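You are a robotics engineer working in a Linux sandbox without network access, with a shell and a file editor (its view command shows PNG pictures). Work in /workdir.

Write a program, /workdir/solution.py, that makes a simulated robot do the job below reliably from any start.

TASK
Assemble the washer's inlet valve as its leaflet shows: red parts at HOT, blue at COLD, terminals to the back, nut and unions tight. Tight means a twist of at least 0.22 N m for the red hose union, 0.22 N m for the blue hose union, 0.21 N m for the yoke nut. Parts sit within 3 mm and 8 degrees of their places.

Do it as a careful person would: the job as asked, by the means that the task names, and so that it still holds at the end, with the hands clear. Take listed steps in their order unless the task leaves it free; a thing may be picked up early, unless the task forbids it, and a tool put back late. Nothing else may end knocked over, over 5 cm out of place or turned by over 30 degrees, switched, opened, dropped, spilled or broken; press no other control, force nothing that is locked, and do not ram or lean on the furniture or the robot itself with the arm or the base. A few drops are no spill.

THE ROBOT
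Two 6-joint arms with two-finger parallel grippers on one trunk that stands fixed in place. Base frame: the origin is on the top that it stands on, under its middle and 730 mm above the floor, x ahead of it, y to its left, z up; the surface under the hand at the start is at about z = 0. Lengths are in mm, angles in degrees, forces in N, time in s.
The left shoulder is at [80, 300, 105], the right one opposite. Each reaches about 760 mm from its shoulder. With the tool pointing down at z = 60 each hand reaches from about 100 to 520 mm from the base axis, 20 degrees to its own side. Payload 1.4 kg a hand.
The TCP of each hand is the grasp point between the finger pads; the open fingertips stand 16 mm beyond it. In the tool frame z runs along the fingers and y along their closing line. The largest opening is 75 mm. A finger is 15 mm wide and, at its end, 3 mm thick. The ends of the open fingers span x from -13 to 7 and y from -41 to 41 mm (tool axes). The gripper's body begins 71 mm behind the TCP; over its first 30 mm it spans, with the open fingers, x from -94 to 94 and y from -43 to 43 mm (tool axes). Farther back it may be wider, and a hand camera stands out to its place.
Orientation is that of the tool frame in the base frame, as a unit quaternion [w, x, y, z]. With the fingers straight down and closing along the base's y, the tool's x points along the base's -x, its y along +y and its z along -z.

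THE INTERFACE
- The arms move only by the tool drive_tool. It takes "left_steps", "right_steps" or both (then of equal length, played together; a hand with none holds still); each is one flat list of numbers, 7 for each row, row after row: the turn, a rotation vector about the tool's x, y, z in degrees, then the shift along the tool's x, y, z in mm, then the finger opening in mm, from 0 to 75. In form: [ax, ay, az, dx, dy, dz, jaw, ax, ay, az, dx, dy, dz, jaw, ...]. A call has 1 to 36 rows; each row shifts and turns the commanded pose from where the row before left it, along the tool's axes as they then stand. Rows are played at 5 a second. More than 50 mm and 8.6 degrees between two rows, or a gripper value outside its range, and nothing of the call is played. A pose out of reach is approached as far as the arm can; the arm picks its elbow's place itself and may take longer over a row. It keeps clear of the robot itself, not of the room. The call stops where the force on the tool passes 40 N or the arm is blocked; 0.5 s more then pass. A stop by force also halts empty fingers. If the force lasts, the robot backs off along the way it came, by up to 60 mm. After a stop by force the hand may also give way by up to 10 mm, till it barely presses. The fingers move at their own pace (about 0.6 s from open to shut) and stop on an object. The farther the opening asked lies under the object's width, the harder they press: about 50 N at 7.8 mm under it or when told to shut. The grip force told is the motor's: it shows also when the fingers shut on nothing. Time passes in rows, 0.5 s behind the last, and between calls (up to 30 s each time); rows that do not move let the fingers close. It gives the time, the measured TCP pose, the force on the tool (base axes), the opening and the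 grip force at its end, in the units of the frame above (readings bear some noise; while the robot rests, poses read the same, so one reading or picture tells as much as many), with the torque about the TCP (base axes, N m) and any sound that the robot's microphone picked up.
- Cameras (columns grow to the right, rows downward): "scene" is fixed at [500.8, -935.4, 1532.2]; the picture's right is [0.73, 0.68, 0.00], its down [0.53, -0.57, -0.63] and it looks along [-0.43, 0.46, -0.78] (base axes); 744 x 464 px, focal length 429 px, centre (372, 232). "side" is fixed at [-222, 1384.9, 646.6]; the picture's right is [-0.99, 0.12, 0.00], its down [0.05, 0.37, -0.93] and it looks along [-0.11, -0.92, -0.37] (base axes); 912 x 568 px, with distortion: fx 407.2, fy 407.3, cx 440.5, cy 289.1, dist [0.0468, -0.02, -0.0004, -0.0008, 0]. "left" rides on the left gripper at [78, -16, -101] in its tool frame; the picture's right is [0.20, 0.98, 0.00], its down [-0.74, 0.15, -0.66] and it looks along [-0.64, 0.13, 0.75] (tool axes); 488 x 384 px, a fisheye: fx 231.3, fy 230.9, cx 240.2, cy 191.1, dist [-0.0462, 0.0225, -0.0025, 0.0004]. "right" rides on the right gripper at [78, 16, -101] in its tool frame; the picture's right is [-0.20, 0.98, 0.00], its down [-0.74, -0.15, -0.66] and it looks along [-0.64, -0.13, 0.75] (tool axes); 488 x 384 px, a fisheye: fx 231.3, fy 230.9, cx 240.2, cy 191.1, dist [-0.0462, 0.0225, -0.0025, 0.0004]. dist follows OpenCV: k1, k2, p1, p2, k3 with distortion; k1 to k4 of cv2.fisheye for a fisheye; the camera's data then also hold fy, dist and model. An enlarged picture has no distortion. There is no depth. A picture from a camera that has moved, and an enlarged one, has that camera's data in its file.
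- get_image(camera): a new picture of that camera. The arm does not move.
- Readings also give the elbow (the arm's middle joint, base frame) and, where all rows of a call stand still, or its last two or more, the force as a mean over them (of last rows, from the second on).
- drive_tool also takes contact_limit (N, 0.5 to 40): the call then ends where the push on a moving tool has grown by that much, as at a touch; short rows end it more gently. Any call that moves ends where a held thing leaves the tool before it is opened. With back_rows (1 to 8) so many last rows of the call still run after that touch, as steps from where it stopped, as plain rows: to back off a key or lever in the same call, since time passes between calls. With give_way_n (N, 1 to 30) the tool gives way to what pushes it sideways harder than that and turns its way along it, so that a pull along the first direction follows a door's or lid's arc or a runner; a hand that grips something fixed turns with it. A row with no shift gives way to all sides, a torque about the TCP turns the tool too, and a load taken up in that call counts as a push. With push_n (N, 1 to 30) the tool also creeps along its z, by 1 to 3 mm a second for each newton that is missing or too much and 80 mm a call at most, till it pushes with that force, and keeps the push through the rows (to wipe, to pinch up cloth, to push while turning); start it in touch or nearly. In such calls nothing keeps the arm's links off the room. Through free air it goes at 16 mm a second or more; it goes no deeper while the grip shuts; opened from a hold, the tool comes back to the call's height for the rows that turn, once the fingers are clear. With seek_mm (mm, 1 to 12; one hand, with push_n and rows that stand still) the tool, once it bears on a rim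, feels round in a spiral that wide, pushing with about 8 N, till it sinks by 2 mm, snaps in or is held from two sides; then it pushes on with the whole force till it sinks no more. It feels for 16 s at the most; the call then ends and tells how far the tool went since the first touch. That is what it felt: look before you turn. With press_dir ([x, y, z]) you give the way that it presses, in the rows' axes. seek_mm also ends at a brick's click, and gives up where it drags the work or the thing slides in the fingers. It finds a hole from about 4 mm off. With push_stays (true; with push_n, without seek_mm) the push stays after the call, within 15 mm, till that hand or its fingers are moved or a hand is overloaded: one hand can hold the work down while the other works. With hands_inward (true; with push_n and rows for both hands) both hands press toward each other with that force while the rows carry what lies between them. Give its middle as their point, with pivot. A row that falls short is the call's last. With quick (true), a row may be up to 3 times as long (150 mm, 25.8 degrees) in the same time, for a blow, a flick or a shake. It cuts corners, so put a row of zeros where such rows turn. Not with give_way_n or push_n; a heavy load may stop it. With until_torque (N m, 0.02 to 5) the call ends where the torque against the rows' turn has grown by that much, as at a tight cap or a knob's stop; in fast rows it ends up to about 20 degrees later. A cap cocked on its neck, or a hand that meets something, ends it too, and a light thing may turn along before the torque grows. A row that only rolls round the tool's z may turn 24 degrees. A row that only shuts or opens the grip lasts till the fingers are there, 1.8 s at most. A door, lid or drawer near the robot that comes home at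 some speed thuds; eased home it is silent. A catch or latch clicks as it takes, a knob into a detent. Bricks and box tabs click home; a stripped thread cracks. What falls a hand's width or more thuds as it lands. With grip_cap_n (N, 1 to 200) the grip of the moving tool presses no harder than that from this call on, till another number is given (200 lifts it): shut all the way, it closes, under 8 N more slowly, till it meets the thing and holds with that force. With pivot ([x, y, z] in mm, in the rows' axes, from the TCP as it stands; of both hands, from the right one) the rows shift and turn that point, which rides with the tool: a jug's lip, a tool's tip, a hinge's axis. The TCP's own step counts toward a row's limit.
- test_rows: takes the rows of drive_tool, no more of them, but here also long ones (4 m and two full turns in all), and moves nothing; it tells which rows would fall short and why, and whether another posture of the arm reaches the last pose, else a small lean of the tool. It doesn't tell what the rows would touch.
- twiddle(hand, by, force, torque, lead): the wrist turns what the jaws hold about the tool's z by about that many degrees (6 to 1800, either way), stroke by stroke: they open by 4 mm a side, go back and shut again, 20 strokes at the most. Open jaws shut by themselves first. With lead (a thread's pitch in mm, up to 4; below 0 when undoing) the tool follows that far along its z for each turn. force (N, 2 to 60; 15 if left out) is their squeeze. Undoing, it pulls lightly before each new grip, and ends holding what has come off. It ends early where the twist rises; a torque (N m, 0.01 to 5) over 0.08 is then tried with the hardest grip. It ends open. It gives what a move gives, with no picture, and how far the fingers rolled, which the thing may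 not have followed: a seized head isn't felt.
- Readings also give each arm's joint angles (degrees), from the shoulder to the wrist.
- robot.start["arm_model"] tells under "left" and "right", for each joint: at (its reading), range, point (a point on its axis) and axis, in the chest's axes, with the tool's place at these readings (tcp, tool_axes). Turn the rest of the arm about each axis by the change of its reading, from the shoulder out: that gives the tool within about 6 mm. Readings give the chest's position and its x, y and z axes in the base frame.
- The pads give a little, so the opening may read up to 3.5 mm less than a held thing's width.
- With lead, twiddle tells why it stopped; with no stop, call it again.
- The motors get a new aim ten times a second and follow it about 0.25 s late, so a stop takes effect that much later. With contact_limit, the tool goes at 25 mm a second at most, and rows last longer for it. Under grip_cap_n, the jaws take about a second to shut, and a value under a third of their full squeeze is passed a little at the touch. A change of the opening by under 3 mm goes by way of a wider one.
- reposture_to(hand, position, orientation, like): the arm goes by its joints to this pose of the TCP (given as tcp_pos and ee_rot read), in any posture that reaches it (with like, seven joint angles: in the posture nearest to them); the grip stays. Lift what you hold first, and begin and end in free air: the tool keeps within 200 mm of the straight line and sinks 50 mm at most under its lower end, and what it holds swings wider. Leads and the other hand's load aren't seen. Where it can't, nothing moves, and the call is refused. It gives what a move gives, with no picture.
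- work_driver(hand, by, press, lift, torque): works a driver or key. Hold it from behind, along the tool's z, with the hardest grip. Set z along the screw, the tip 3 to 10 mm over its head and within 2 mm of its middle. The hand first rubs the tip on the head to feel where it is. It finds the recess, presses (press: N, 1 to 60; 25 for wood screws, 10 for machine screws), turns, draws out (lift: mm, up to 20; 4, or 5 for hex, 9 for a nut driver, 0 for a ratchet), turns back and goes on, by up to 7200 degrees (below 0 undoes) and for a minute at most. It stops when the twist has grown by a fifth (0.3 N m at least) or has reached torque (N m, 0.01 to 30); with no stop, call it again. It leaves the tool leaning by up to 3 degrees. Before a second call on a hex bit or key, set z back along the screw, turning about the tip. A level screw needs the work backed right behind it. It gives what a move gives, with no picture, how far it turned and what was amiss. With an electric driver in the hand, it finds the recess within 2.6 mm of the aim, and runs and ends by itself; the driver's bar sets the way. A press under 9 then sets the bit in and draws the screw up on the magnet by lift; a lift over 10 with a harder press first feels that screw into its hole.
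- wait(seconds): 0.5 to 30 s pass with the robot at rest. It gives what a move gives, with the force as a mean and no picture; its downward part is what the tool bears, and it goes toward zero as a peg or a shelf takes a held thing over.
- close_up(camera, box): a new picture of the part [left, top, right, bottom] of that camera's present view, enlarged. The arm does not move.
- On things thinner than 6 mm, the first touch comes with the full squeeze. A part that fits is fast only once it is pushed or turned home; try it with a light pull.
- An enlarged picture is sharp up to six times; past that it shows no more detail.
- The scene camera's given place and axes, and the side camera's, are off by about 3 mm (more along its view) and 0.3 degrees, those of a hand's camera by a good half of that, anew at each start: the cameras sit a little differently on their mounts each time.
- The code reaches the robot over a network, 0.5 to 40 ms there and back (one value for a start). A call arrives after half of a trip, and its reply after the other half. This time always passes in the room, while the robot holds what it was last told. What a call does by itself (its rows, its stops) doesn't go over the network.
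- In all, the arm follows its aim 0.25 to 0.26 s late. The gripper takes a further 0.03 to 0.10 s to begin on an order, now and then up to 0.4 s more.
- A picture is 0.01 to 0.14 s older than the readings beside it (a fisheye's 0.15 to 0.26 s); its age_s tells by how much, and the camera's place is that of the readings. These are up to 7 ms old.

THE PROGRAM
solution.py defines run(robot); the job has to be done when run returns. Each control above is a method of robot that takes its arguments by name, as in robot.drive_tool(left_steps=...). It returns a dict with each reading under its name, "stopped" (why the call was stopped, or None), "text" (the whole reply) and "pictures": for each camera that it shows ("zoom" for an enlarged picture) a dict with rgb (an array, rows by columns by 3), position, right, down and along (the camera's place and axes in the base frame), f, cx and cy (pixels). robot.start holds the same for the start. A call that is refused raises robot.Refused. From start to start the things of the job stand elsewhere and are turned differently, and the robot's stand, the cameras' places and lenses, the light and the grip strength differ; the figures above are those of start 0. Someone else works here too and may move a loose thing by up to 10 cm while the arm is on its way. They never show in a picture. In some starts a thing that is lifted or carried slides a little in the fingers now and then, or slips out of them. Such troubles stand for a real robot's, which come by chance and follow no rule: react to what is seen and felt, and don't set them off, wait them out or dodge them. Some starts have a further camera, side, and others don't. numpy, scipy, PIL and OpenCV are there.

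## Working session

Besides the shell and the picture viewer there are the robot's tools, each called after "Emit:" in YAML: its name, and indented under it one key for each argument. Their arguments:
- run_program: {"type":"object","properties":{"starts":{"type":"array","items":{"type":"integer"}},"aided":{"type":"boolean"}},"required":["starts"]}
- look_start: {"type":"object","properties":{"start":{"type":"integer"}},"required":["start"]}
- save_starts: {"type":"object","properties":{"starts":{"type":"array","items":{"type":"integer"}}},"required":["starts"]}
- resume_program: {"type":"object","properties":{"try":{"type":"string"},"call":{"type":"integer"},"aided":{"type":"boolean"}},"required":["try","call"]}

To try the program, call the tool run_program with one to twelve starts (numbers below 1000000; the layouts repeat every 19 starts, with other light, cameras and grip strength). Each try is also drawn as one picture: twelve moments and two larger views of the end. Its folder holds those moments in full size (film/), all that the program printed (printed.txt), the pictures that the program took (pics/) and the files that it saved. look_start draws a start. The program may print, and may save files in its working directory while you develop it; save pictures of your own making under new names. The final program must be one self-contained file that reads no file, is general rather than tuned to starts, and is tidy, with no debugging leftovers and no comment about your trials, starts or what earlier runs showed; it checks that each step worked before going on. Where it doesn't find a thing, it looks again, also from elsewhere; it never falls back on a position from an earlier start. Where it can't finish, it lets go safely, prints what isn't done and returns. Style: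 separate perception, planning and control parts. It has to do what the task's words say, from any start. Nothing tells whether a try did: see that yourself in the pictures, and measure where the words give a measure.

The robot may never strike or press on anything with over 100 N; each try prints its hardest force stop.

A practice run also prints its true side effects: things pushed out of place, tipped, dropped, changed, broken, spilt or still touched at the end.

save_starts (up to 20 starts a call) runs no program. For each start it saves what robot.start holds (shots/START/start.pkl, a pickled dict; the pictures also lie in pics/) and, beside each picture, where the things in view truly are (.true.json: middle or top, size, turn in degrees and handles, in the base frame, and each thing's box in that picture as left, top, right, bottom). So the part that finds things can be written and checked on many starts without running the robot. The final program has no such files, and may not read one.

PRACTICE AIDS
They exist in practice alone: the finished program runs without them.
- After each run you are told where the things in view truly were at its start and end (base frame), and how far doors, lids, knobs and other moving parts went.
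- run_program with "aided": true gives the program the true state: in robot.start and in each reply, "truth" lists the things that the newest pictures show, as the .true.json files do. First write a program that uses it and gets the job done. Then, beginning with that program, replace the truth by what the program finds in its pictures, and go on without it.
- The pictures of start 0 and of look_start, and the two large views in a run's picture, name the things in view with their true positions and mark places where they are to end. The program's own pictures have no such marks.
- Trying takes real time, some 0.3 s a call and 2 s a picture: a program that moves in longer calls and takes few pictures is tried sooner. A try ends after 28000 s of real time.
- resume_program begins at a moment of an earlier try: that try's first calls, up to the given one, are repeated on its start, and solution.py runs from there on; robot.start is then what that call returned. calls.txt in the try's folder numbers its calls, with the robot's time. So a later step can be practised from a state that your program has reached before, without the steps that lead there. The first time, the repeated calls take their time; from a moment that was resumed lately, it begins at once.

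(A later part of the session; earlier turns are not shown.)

```bash
cd /workdir; ls src dev; wc -l src/*; cat mk.sh build.sh dev/x6.py; cat src/a_geometry.py src/b_shapes.py src/c_robot_model.py src/d_catalogue.py
```

```text
dev:
base0.py
bundle.py
data.py
det.py
ed.py
eng.py
feas.py
kin0.py
kin1.py
lib.py
lint.py
m1.py
mont.py
p1.py
parts0.py
pm.py
refine.py
show.py
sim.py
t1.py
t2.py
t3.py
t4.py
t5.py
t6.py
t7.py
t8.py
tail_log.py
u1.py
u2.py
u3.py
u4.py
util0.py
v1.py
v2.py
v3.py
v4.py
w1.py
w10.py
w11.py
w12.py
w13.py
w14.py
w15.py
w16.py
w17.py
w18.py
w2.py
w3.py
w4.py
w5.py
w6.py
w7.py
w8.py
w9.py
x1.py
x2.py
x3.py
x4.py
x5.py
x6.py
x7.py
x8.py

src:
a_geometry.py
b_shapes.py
c_robot_model.py
d_catalogue.py
e_pictures.py
f_finding.py
g_calibration.py
h_planning.py
i_transfers.py
j_arm.py
k_scout.py
l_hands.py
m_job.py
   133 src/a_geometry.py
   178 src/b_shapes.py
   107 src/c_robot_model.py
   227 src/d_catalogue.py
   194 src/e_pictures.py
   195 src/f_finding.py
    55 src/g_calibration.py
   144 src/h_planning.py
   165 src/i_transfers.py
   208 src/j_arm.py
   202 src/k_scout.py
   152 src/l_hands.py
   145 src/m_job.py
  2105 total
#!/bin/bash
# mk.sh TAIL 'todo' [snapshot file]
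cd /workdir; python3 - "$@" <<'P' > /tmp/conf.py
import sys,base64,zlib,pickle
print('TODO =',sys.argv[2])
if len(sys.argv)>3:
    b=open(sys.argv[3],'rb').read();print('SNAP =',repr(base64.b64encode(zlib.compress(b))));print('call',pickle.loads(b)['call'],file=sys.stderr)
P
./build.sh dev/tail_log.py $1 /tmp/conf.py
#!/bin/bash
cd /workdir; cat src/*.py "$@" > solution.py; python3 -c "compile(open('solution.py').read(),'s','exec')"; wc -l solution.py
def true_state(*names):
    V = STATION[0].bench.valve
    print('    TRUE', [(t['name'], t['centre'], t['yaw'], t['tilt'], t['foot_top_z']) for t in SPY[0].truth if t['name'] in names and norm(np.array(t['centre']) - V[:3, 3]) < 100])
def _head(job, step): print('==', step.name, clock()); dump()
def _foot(job, r, _, step): print('   seated at', difference(job.bench.fitted(step).pose, job.bench.seat(step))); true_state(step.kind.name, 'valve body')
wrap_method(Job, 'install', _foot, _head)
wrap_method(Job, 'plan', lambda job, tr, _, part, *a: print('   plan', tr.arm.name, 'final' if tr.final else 'staging', 'at', part.pose[:3, 3].round(), 'tilt', round(tilt(part.pose)), 'lean', round(180 - tilt(tr.grip)), 'stroke', tr.stroke, tr.arm.readings_for(part.pose @ tr.grip).round(), tr.arm.readings_for(tr.goal @ tr.grip).round()))
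wrap_method(Arm, 'press', lambda arm, r, T, f, **k: print('     press', k or '', difference(arm.tool, T)[:3], info(arm)), lambda arm, f, **k: arm.tool)
wrap_method(Scout, 'survey', lambda s, *a: print('   survey done; missing', [k.name for k in s.bench.missing().elements()], len(s.bench.things), clock()))
def _probe(hands, r, _, part, step, tr):
    arm = tr.arm; STACK.append('probe')
    for k in range(TODO.get('probe', 0)):
        arm.swivel(hands.bench.seat(step), -2.5, rest=2, **arm.pushing(8))
        if arm.twist_about(hands.bench.seat(step)) > 1.3: break
    STACK.pop()
wrap_method(Hands, 'screw', _probe)
_run = run
def run(robot):
    if 'steps' in TODO: Bench.next_step = lambda self: next((STEPS[i] for i in TODO['steps'] if not self.fitted(STEPS[i])), None)
    try: _run(Spy(robot))
    except Exception: print(traceback.format_exc())
    print('end', clock()); dump()
from collections import Counter, namedtuple
from copy import copy
from functools import cached_property, lru_cache

import cv2
import numpy as np
from scipy.optimize import least_squares
from scipy.spatial.transform import Rotation

# =============================================================================
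# Geometry: poses are 4 x 4 matrices, singly or in stacks; units are mm and degrees
# =============================================================================

UP = np.array([0.0, 0.0, 1.0])
DOWN = np.diag([-1.0, 1.0, -1.0])
RANDOM = np.random.default_rng(0)


def norm(v):
    return np.linalg.norm(v, axis=-1)


def unit(v):
    v = np.asarray(v, float)
    return v / np.maximum(norm(v), 1e-12)[..., None]


def sin(degrees):
    return np.sin(np.radians(degrees))


def cos(degrees):
    return np.cos(np.radians(degrees))


def arctan(y, x):
    return np.degrees(np.arctan2(y, x))


def wrap(degrees, period=360.0):
    return (degrees + period / 2) % period - period / 2


def heading(v):
    return arctan(v[..., 1], v[..., 0])


def angle_between(a, b):
    return arctan(norm(np.cross(a, b)), np.sum(a * b, -1))


def rotation(vector):
    angle = norm(vector)[..., None, None]
    K = np.cross(np.eye(3), unit(vector)[..., None, :])
    return np.eye(3) + sin(angle) * K + (1 - cos(angle)) * K @ K


def rotation_vector(R):
    return Rotation.from_matrix(R.reshape(-1, 3, 3)).as_rotvec(degrees=True).reshape(R.shape[:-1])


def turn(axis, degrees):
    """The rotation about 'x', 'y' or 'z'."""
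    return rotation(np.multiply.outer(degrees, np.eye(3)['xyz'.index(axis)]))


def swing(a, b):
    """The smallest rotation that takes direction a to direction b."""
    return rotation(unit(np.cross(a, b) + [1e-9, 0, 0]) * angle_between(a, b)[..., None])


def pose(position=(0, 0, 0), R=np.eye(3)):
    T = np.zeros(np.broadcast_shapes(np.shape(position)[:-1], np.shape(R)[:-2]) + (4, 4))
    T[..., :3, :3], T[..., :3, 3], T[..., 3, 3] = R, position, 1
    return T


def spin(degrees):
    return pose(R=turn('z', degrees))


def rotate(R, vector):
    return (R[..., :3, :3] @ np.asarray(vector, float)[..., None])[..., 0]


def inverse(T):
    R = T[..., :3, :3].swapaxes(-1, -2)
    return pose(-rotate(R, T[..., :3, 3]), R)


def apply(T, points):
    """Points of the frame T in the outer frame; for a stack of poses, one set of points each."""
    shift = T[:3, 3] if T.ndim == 2 else T[..., None, :3, 3]
    return np.asarray(points, float) @ T[..., :3, :3].swapaxes(-1, -2) + shift


def shifted(T, shift):
    return pose(shift) @ T


def raised(T, height):
    return shifted(T, np.multiply.outer(height, UP))


def nudged(T, step):
    """T after a step (shift, rotation vector) along the outer axes, turned about its own origin."""
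    return pose(T[..., :3, 3] + step[..., :3], rotation(step[..., 3:]) @ T[..., :3, :3])


def difference(A, B):
    """The step for nudged() that takes B to A."""
    turned = A[..., :3, :3] @ B[..., :3, :3].swapaxes(-1, -2)
    return np.concatenate([A[..., :3, 3] - B[..., :3, 3], rotation_vector(turned)], -1)


def upright(T):
    """T with its z axis set to the vertical."""
    return pose(T[..., :3, 3], swing(T[..., :3, 2], UP) @ T[..., :3, :3])


def tilt(T):
    return angle_between(T[..., :3, 2], UP)


def grid(*ranges):
    return [values.ravel() for values in np.meshgrid(*ranges)]


def hand_axes(yaw, lean, cant=0.0):
    """The tool pointing down, leant towards a heading and canted about that heading."""
    return turn('z', yaw) @ turn('y', -np.asarray(lean)) @ turn('x', cant) @ DOWN


# =============================================================================
# Models: solids, and the edges that they show from an eye
# =============================================================================

PATCH = 2.5


class Solid:
    """A mesh through rings of points, each counter-clockwise, going up on its outside.

    It is closed by two caps or, if hollow, by joining the last ring to the first.
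    """

    def __init__(self, rings, paint=None, hollow=False):
        self.rings, self.paint, self.hollow = np.asarray(rings, float), paint, hollow
        count, n = self.rings.shape[:2]
        i, j, ends = np.arange(n), (np.arange(n) + 1) % n, np.full(n, count * n)
        faces = [] if hollow else [(ends, j, i), (ends + 1, ends - n + i, ends - n + j)]
        for ring in range(count if hollow else count - 1):
            low, high = ring * n, (ring + 1) % count * n
            faces += [(low + i, low + j, high + j), (low + i, high + j, high + i)]
        faces = np.hstack(faces).T
        self.vertices = np.vstack([self.rings.reshape(-1, 3), self.rings[[0, -1]].mean(1)])
        self.corners = a, b, c = self.vertices[faces.T]
        self.normals = np.cross(b - a, c - a)
        self.middle = (self.vertices.min(0) + self.vertices.max(0)) / 2
        self.radius = norm(self.vertices - self.middle).max()
        sides = np.sort(np.stack([faces, np.roll(faces, 1, 1)], -1).reshape(-1, 2))
        order = np.lexsort(sides.T)
        self.edges, self.edge_faces = sides[order[::2]], (order // 3).reshape(-1, 2)

    def facing(self, eye):
        return np.sum(self.normals * (eye - self.corners[0]), 1) > 0

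    def silhouette(self, eye):
        front = self.facing(eye)[self.edge_faces]
        return self.vertices[self.edges[front[:, 0] != front[:, 1]]]

    def hides(self, eye, points, slack):
        hidden = np.zeros(len(points), bool)
        rays, length = unit(points - eye), norm(points - eye)
        near = np.flatnonzero(np.sum((self.middle - eye) ** 2) - (rays @ (self.middle - eye)) ** 2 < self.radius ** 2)
        if len(near):
            front = self.facing(eye)
            a, b, c = self.corners[:, front] - eye
            i, j = np.nonzero((rays[near] @ np.cross([b, c, a], [a, b, c]).swapaxes(1, 2) > 0).all(0))
            normals = self.normals[front][j]
            depth = np.sum(a[j] * normals, 1) / np.sum(rays[near[i]] * normals, 1)
            hidden[near[i[depth < length[near[i]] - slack]]] = True
        return hidden

    def surface(self, spacing):
        """Points spread evenly over the surface, and their normals."""
        area = np.cumsum(norm(self.normals)) / 2
        index = np.arange(int(area[-1] / spacing ** 2) + 1) + 0.5
        face = np.searchsorted(area, index / len(index) * area[-1])
        u, v = np.sqrt(index * 0.7549 % 1)[:, None], (index * 0.5698 % 1)[:, None]
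        a, b, c = self.corners[:, face]
        return a + u * (b - a) + u * v * (c - b), unit(self.normals[face])


def circle(radius, z, x=0.0, y=0.0, lobes=0.0):
    a = np.arange(0, 360, 10)
    radius = 1.0025 * radius + lobes * cos(6 * a)
    return np.column_stack([x + radius * cos(a), y + radius * sin(a), np.full(len(a), float(z))])


def rounded(half_x, half_y, corner, z, x=0.0, y=0.0):
    points = [(sx * (half_x - corner) + corner * cos(a), sy * (half_y - corner) + corner * sin(a), 0.0)
              for k, (sx, sy) in enumerate([(1, 1), (-1, 1), (-1, -1), (1, -1)])
              for a in 90 * k + np.linspace(0, 90, 6 if corner else 1)]
    return np.array(points) + [x, y, z]


def lathe(profile, paint=None, x=0.0, y=0.0, hollow=False):
    return Solid([circle(r, z, x, y) for r, z in profile], paint, hollow)


def box(xs, ys, zs, paint=None, corner=0.0):
    return Solid([rounded(np.ptp(xs) / 2, np.ptp(ys) / 2, corner, z, np.mean(xs), np.mean(ys)) for z in zs], paint)


def rod(start, end, radius):
    T = pose(start, swing(UP, end - start))
    return Solid([apply(T, circle(radius, z)[::4]) for z in (-radius, norm(end - start) + radius)])


class Shape:
    """Solids, and closed lines on them that show as edges wherever they can be seen."""

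    def __init__(self, solids, lines=()):
        self.solids, self.lines = solids, lines
        self.vertices = np.vstack([solid.vertices for solid in solids])
        self.middle = (self.vertices.min(0) + self.vertices.max(0)) / 2
        self.radius = norm(self.vertices - self.middle).max()

    def hides(self, eye, points, slack=0.8):
        return np.any([solid.hides(eye, points, slack) for solid in self.solids], 0)

    def contains(self, points):
        return np.all([self.hides(self.middle + 500 * way, points, 1.5) for way in np.r_[np.eye(3), -np.eye(3)]], 0)

    def edges(self, eye, spacing):
        """Points on the edges seen from the eye, their tangents, and the length each stands for."""
        segments = np.concatenate([solid.silhouette(eye) for solid in self.solids]
                                  + [np.stack([line, np.roll(line, -1, 0)], 1) for line in self.lines])
        _, first = np.unique(np.round(segments.sum(1) @ [1.0, 0.713, 0.377], 3), return_index=True)
        start, span = segments[first, 0], segments[first, 1] - segments[first, 0]
        length = norm(span)
        count = np.maximum(np.round(length / spacing), 1).astype(int)
        owner = np.repeat(np.arange(len(start)), count)
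        share = (np.arange(len(owner)) - np.repeat(np.cumsum(count) - count, count) + 0.5) / count[owner]
        points = start[owner] + share[:, None] * span[owner]
        seen = ~self.hides(eye, points) & (length[owner] > 1e-3)
        return points[seen], unit(span[owner][seen]), (length / count)[owner][seen]

    def cloud(self, spacing):
        return np.vstack([solid.surface(spacing)[0] for solid in self.solids])

    @cached_property
    def skin(self):
        """Points on the painted solids, their normals, and their paints."""
        patches = [(*solid.surface(PATCH), solid.paint) for solid in self.solids if solid.paint]
        return (np.vstack([patch[0] for patch in patches] or [np.zeros((0, 3))]),
                np.vstack([patch[1] for patch in patches] or [np.zeros((0, 3))]),
                np.array([paint for points, _, paint in patches for _ in points]))


def combined(placed):
    """One shape out of several (shape, pose) pairs."""
    return Shape([Solid(apply(T, solid.rings), hollow=solid.hollow) for shape, T in placed for solid in shape.solids],
                 [apply(T, line) for shape, T in placed for line in shape.lines])


class Relief:
    """The height of the highest thing over each square mm of the table, widened step by step."""

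    ORIGIN, SIZE = np.array([-150, -750]), np.array([1000, 1500])
    MARGINS = (0, 1, 2, 3, 5, 8, 12, 18)

    def __init__(self, things):
        heights = np.zeros(self.SIZE, np.uint8)
        slices = [apply(T, np.vstack(pair)) for shape, T in things for solid in shape.solids
                  for pair in zip(solid.rings, solid.rings[1:])]
        for points in sorted(slices, key=lambda points: points[:, 2].max()):
            outline = cv2.convexHull(np.int32(np.round((points[:, :2] - self.ORIGIN)[:, ::-1] * 16)))
            cv2.fillConvexPoly(heights, outline, int(np.clip(np.round(points[:, 2].max()), 0, 255)), shift=4)
        self.levels = {}
        for margin in range(self.MARGINS[-1] + 1):
            if margin in self.MARGINS:
                self.levels[margin] = heights
            heights = cv2.dilate(heights, cv2.getStructuringElement((cv2.MORPH_RECT, cv2.MORPH_CROSS)[margin % 2], (3, 3)))

    def cells(self, points):
        cells = np.clip(np.round(points[..., :2] - self.ORIGIN), 0, self.SIZE - 1).astype(int)
        return cells[..., 0], cells[..., 1]

    def height(self, points):
        return self.levels[0][self.cells(points)]

    def heights_near(self, point, radius):
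        (left, right), (front, back) = self.cells(point + np.array([[-radius], [radius]]))
        return set(self.levels[0][left:right + 1, front:back + 1].ravel().tolist())

    def clearance(self, poses, cloud, headroom=np.inf):
        """The widest margin that a cloud keeps at each pose, or -1; downwards, headroom is enough."""
        if len(poses) > 100:
< truncated lines 428-500 >
..., 1] - q).min(-1)


@lru_cache(maxsize=None)
def hand_outline(side):
    """Points on the hand, and how far each has to stay from the axis of the upper arm."""
    clouds = [np.vstack([shape.vertices, shape.cloud(30)]) for shape in (fingers(45), PALM, CAMERAS[side])]
    return np.vstack(clouds), np.repeat([72, 72, 48], [len(cloud) for cloud in clouds])


def freedom(side, q):
    """How far postures are from the joints' limits (degrees) and from meeting the robot itself (2 mm for a degree)."""
    outline, least = hand_outline(side)
    points, joint = apply(forward(side, q), outline), joint_points(side, q)[..., None, :]
    shoulder, along = joint[..., 0, :, :], unit(joint[..., 1, :, :] - joint[..., 0, :, :])
    nearest = shoulder + along * np.clip(np.sum((points - shoulder) * along, -1, keepdims=True), 0, LINKS[0])
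    from_base = norm(np.maximum(np.abs(points - arm_base(side)) - [36, 100, 40], 0))
    gaps = np.min([norm(points - nearest) - least, from_base - 22, norm(points[..., :2]) - 72, points[..., 0] - 30], (0, -1))
    return np.minimum(joint_room(q), 4 + gaps / 2)


def within_limits(q):
    return np.clip(q, JOINT_LIMITS[:, 0] + 2, JOINT_LIMITS[:, 1] - 2)


def weight_torques(q):
    """Roughly what the arm's own weight puts on each joint, in N m."""
    slopes = link_slopes(q)
    levers = LINKS * sin(slopes) / 1000
    wrist = 10 * (levers[..., 2] + 0.056 * sin(slopes[..., 2]) * cos(q[..., 4]))
    elbow = wrist + 18 * levers[..., 1]
    sideways = 0.56 * cos(slopes[..., 2]) * sin(q[..., 4])
    return np.stack([0 * wrist, elbow + 28 * levers[..., 0], elbow, wrist, sideways, 0 * wrist], -1)


def links(side, q):
    points = joint_points(side, q)
    return Shape([rod(a, b, 40) for a, b in zip(points, points[1:])])


def fingers(opening, margin=0.0):
    return Shape([Solid([rounded(np.ptp(xs) / 2 + margin, np.ptp(ys) / 2 + margin, 0, z + margin,
                                 np.mean(xs), side * (opening / 2 + np.mean(ys))) for z, xs, ys in FINGER])
                  for side in (1, -1)])


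# =============================================================================
# Models: the valve on its board, the parts, and the steps of the leaflet
# =============================================================================

# The valve's frame lies in the middle of its top face: x to the back, y towards HOT.
VALVE_TOP, BOARD_TOP, REST_TOP = 48, 12, 20
SOCKET_X, SOCKET_Y, INLET_X, INLET_Y, INLET_TOP, STUD_TOP = 30.0, 40.0, -30.0, 45.0, 22.66, 60.7
HOT, COLD = 1, -1

VALVE = Shape(
    [box((-56, 56), (-77.9, 77.9), (-25.4, 0.1), corner=9.9), box((-74.2, 74.2), (-114.4, 114.4), (-27.45, -26.85)),
     lathe([(6.85, 0), (6.85, 37.6), (2.9, 37.6), (2.9, STUD_TOP)], x=SOCKET_X),
     rod(np.array([56.0, 0, -13]), np.array([79.0, 0, -13]), 7.5)]
    + [lathe([(12.37, 0.87), (12.37, 10.4), (13.19, 11.4), (13.19, 21.55), (12.07, INLET_TOP)], x=INLET_X, y=y)
       for y in (INLET_Y, -INLET_Y)],
    [line for side in (HOT, COLD) for line in (circle(13.73, 0, SOCKET_X, side * SOCKET_Y),
                                               circle(18, 0.87, INLET_X, side * INLET_Y),
                                               circle(9.65, INLET_TOP, INLET_X, side * INLET_Y))])
BOARD = Shape([box((-205, 125), (-440, 440), (-48, -36))], [rounded(165, 440, 0, -36, x=-40)])
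RINGS = [(x, side * y, r, z) for side in (HOT, COLD)
         for x, y, r, z in ((59, 250, 10.5, -28), (-37, 281, 13.5, -28), (-130, 190, 11, -28), (-130, 190, 7, -23))]
RESTS = Shape([box((-159, -121), (y - 3.5, y + 3.5), (-36, -28)) for y in (55, 96)]
              + [lathe([(r - 4, -36), (r, -36), (r, z), (r - 4, z)], x=x, y=y, hollow=True) for x, y, r, z in RINGS],
              [circle(radius, z, x, y) for x, y, r, z in RINGS for radius in (r, r - 4)])
LEAFLET = Shape([Solid([rounded(150 - 0.3 * z, 213, 0, z - 40, 277 + 0.3 * z) for z in range(0, 300, 20)])])

# Where the fingers may take a part: a span along its axis, its width there, the headings of the
# tool and its greatest lean from the axis, the squeeze in N, and whether the part keeps its pose in it.
Hold = namedtuple('Hold', 'low high width headings lean squeeze exact', defaults=((0,), 180, 30, True))


class Kind:
    """A kind of part; its frame lies in the middle of its foot.

    rests: the tilts at which it can lie on a level; period: the spin after which it looks alike.
    """

    def __init__(self, name, solids, lines, holds, rests, period=15):
        self.name, self.shape, self.rests, self.period = name, Shape(solids, lines), rests, period
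        self.height, self.cloud = self.shape.vertices[:, 2].max(), self.shape.cloud(3)
        self.paint = Counter(self.shape.skin[2]).most_common(1)[0][0]
        foot = self.shape.vertices[self.shape.vertices[:, 2] < 0.1]
        self.tipping = arctan(np.abs(foot[:, 1]).max(initial=4), self.cloud[:, 2].mean())
        self.holds, grips = [], []
        for hold in holds:
            yaw, lean = grid(hold.headings, [lean for lean in range(-175, 181, 5) if abs(lean) <= hold.lean])
            slack = (hold.high - hold.low) / 2 - FINGERTIP_HALF_WIDTH * np.abs(sin(lean))
            z = (hold.low + hold.high) / 2 - slack * np.clip(2 * cos(lean), -1, 1)
            tips = rotate(turn('z', yaw), np.c_[3.5 * sin(lean), 0 * z, z])
            grips += list(pose(tips, hand_axes(yaw, lean)) @ pose(-FINGERTIP))
            self.holds += [hold] * len(z)
        self.grips = np.array(grips)

    def respun(self, T, like):
        """The pose that looks just as T does and is spun most like another."""
        spun = heading(upright(inverse(T) @ like)[:3, 0])
        return T @ spin(spun if self.period <= 15 else spun - wrap(spun, self.period))


def grounded(kind, poses):
    """Poses of a part, each moved to have its lowest point at height 0."""
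    return raised(poses, -apply(poses, kind.shape.vertices)[..., 2].min(-1))


DIAPHRAGM = Kind('diaphragm',
                 [lathe([(12.65, 0), (12.9, 0.55), (12.9, 7.9)], 'black'),
                  lathe([(8.24, 7.9), (8.24, 14.85), (7.6, 15.5), (5.27, 15.5), (5.27, 7.9)], 'grey')],
                 [circle(8.24, 7.9), circle(8.24, 14.85), circle(5.27, 15.5), circle(5.27, 7.9)],
                 [Hold(10.3, 16, 16.5, lean=35), Hold(1, 12, 25.8)], (0, 122, 180))
PLUNGER = Kind('plunger', [lathe([(4, 0), (4.96, 0.9), (4.96, 27), (4.02, 28.1)], 'steel')],
               [circle(4.96, 27), circle(4.02, 28.1)], [Hold(14, 27, 10)], (0, 90))
GUIDE = Kind('plunger guide',
             [lathe([(16.48, 0), (16.48, 4), (11.36, 4), (11.36, 35.95), (9.96, 38.3), (4.96, 38.3), (4.96, 44), (4, 45.8)],
                    'yellow')],
             [circle(16.48, 0), circle(8.5, 0), circle(16.48, 4), circle(9.96, 38.3), circle(4, 45.8)],
             [Hold(18, 36, 22.7)], (0, 98))
YOKE = Kind('coil yoke', [box((-12.9, 12.9), (-61.7, 61.7), (3.7, 4), 'steel')],
            [circle(5.65, 4, 0, 39.9), circle(5.65, 4, 0, -39.9), circle(3.6, 4)],
            [Hold(-3, 4, 26, (90,), 50)], (0,), period=180)
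NUT = Kind('yoke nut',
           [lathe([(7, 0), (7.7, 0.8), (7.7, 5.7)], 'yellow'),
            Solid([circle(r, z, lobes=0.75) for r, z in ((13.7, 5.7), (13.7, 15), (12, 16.9))], 'black')],
           [circle(5.55, 16.9, lobes=0.3), circle(3.3, 16.9)], [Hold(6, 16, 25.6, squeeze=45)], (0, 55, 90, 180), period=60)
STRAINER = Kind('strainer',
                [lathe([(6.2, 0), (8.15, 4), (8.15, 30), (7.7, 31)], 'steel')]
                + [lathe([(8.55, z), (8.55, z + 1.25)]) for z in (4, 12.55, 21.1, 29.6)],
                [circle(8.15, z) for z in (5.25, 13.8, 22.35)] + [circle(7.7, 31)], [Hold(20, 30, 17)], (0, 90, 180))
WASHER = Kind('hose washer',
              [lathe([(8.9, 0), (12.3, 0), (12.67, 0.4), (12.67, 3.4), (12.15, 3.95), (8.9, 3.95)], 'orange', hollow=True)],
              [circle(8.9, 3.95), circle(8.9, 0.02)], [Hold(0.6, 3.9, 25, lean=20, squeeze=3)], (0,))
COILS, UNIONS = {}, {}
for _side, _colour in ((HOT, 'red'), (COLD, 'blue')):
    COILS[_side] = Kind(f'{_colour} coil',
                        [Solid([rounded(19 - d, 19 - d, 5.1 - d, z) for d, z in ((0.4, 0), (0, 0.4), (0, 33.55), (0.4, 33.95))],
                               _colour),
                         box((19, 25.6), (-10.6, 10.6), (8, 23.9), 'black'),
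                         *(box((25.6, 34), ys, (15.45, 16.25), 'yellow') for ys in ((-8.5, -2.5), (2.5, 8.5)))],
                        [circle(11.93, 33.95), rounded(18.8, 18.8, 5.1, 33.85)], [Hold(18, 30, 38, (0, 180))], (0, 90), period=360)
    UNIONS[_side] = Kind(f'{_colour} hose union',
                         [lathe([(18, 0), (18.35, 14.6), (17.3, 17.6)], _colour),
                          lathe([(13.95, 17.7), (13.95, 21.7), (5.8, 24.5), (7.25, 28.5), (7.25, 39.8), (6, 44.8)], 'yellow')],
                         [circle(13.95, 17.75), circle(13.95, 21.7), circle(4.45, 44.8), circle(14.2, 0)], [Hold(3, 15, 36)], (0, 113))
KINDS = [DIAPHRAGM, PLUNGER, GUIDE, YOKE, NUT, STRAINER, WASHER, *COILS.values(), *UNIONS.values()]


class Step:
    """One part's place on the valve.

    entry: how far over its seat the part first meets what it goes onto; onto: the step that put that there;
    drop: how far over its seat the fingers have to let go; thread, pitch and twist: of its thread, if any.
    """

    def __init__(self, name, kind, seat, entry, onto=None, drop=0.0, thread=0.0, pitch=0.0, twist=0.0):
        self.name, self.kind, self.seat, self.entry, self.onto = name, kind, pose(seat), entry, onto
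        self.drop, self.thread, self.pitch, self.twist = drop, thread, pitch, twist


def leaflet_steps():
    sockets, inlets = [], []
    for side, label in ((HOT, 'HOT'), (COLD, 'COLD')):
        x, y = SOCKET_X, side * SOCKET_Y
        diaphragm = Step(f'diaphragm at {label}', DIAPHRAGM, (x, y, -7.5), 7.5)
        plunger = Step(f'plunger at {label}', PLUNGER, (x, y, 0.4), 7.6, diaphragm)
        guide = Step(f'plunger guide at {label}', GUIDE, (x, y, 0), 28.4, plunger)
        sockets.append([diaphragm, plunger, guide, Step(f'coil at {label}', COILS[side], (x, y, 4), 41.8, guide)])
        x, y = INLET_X, side * INLET_Y
        strainer = Step(f'strainer at {label}', STRAINER, (x, y, 0.5), 22.2, drop=4)
        washer = Step(f'washer at {label}', WASHER, (x, y, INLET_TOP), 9, strainer, drop=2)
        union = Step(f'hose union at {label}', UNIONS[side], (x, y, 12.7), 18.8, washer, thread=6.5, pitch=2.2, twist=0.22)
        inlets.append([strainer, washer, union])
    return [*(step for pair in zip(*sockets) for step in pair),
            Step('yoke', YOKE, (SOCKET_X, 0, 38.3), STUD_TOP - 38.3),
            Step('yoke nut', NUT, (SOCKET_X, 0, 42.5), STUD_TOP - 42.5, thread=7, pitch=1.0, twist=0.21),
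            *(step for pair in zip(*inlets) for step in pair)]


STEPS = leaflet_steps()


class Thing:
    """A part that has been found. trust: how well its picture fitted; step: the one it was fitted in, if any."""

    def __init__(self, kind, T, trust):
        self.kind, self.pose, self.trust, self.step = kind, T, trust, None

    @property
    def middle(self):
        return apply(self.pose, self.kind.shape.middle)

    def overlaps(self, other):
        points = apply(inverse(self.pose) @ other.pose, other.kind.cloud)
        return norm(self.middle - other.middle) < 13 or self.kind.shape.contains(points).sum() > 3


class Bench:
    """What is known to stand on the table. The board's frame is the valve's as it was first found."""

    def __init__(self, valve):
        self.valve, self.board, self.things = valve, valve, []
        self.ground = Relief(self.fixtures())

    def fixtures(self):
        return [(STAND, np.eye(4)), (VALVE, self.valve), (BOARD, self.board), (RESTS, self.board), (LEAFLET, self.board)]

    def move_valve(self, seen):
        valve = pose([*seen[:2, 3], VALVE_TOP], turn('z', heading(seen[:3, 0])))
        for thing in self.things:
            if thing.step:
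                thing.pose = valve @ inverse(self.valve) @ thing.pose
        self.valve = valve

    def shapes(self, without=None):
        return self.fixtures() + [(thing.kind.shape, thing.pose) for thing in self.things if thing is not without]

    def assembly(self, without=None):
        """The valve with the parts on it, in its own frame."""
        return combined([(VALVE, np.eye(4))] + [(thing.kind.shape, inverse(self.valve) @ thing.pose)
                                                for thing in self.things if thing.step and thing is not without])

    def fitted(self, step):
        return next((thing for thing in self.things if thing.step is step), None)

    def seat(self, step):
        return self.valve @ step.seat

    def height_over_seat(self, part, step):
        return part.pose[2, 3] - self.seat(step)[2, 3]

    def way_in(self, step, height):
        """Where a part belongs at some height over its seat: it follows the lean of what it passes over."""
        seat, base = self.seat(step), self.fitted(step.onto) if step.onto and not step.thread else None
        if base is None:
            return raised(seat, height)
        foot, top = (apply(base.pose, [[0, 0, 0], [0, 0, base.kind.height]]) - seat[:3, 3]) * [1, 1, 0]
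        share = np.clip(height / step.entry, 0, 1)
        return shifted(seat, share * top + (0 if step.drop else 1 - share) * foot + height * UP)

    def next_step(self):
        return next((step for step in STEPS if not self.fitted(step)), None)

    def missing(self, trust=0.0):
        return Counter(step.kind for step in STEPS) - Counter(thing.kind for thing in self.things if thing.trust >= trust)

    def candidates(self, kind):
        """The most trusted loose parts of a kind, no more than are still needed."""
        needed = sum(step.kind is kind and not self.fitted(step) for step in STEPS)
        return sorted((thing for thing in self.things if thing.kind is kind and not thing.step),
                      key=lambda thing: -thing.trust)[:needed]

    def enter(self, found):
        """Adds a part, unless one that was seen better stands in its place."""
        rivals = [thing for thing in self.things if not thing.step and thing.overlaps(found)]
        if all(thing.trust < found.trust for thing in rivals):
            same = next((thing for thing in rivals if thing.kind is found.kind), found)
            same.pose, same.trust = found.pose, found.trust
            self.things = [thing for thing in self.things if thing not in rivals] + [same]

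    def forget(self, things):
        self.things = [thing for thing in self.things if thing not in things]

    def is_seated(self, part, step, slack=0.0):
        """Whether a part is in its place, or no more than slack over it."""
        off = inverse(self.seat(step)) @ part.pose
        spun = abs(wrap(heading(upright(off)[:3, 0]), part.kind.period)) if part.kind.period > 90 else 0
        return norm(off[:2, 3]) < 2.5 and -3 < off[2, 3] < 2.3 + slack and tilt(off) < 9 and spun < 4.5
```

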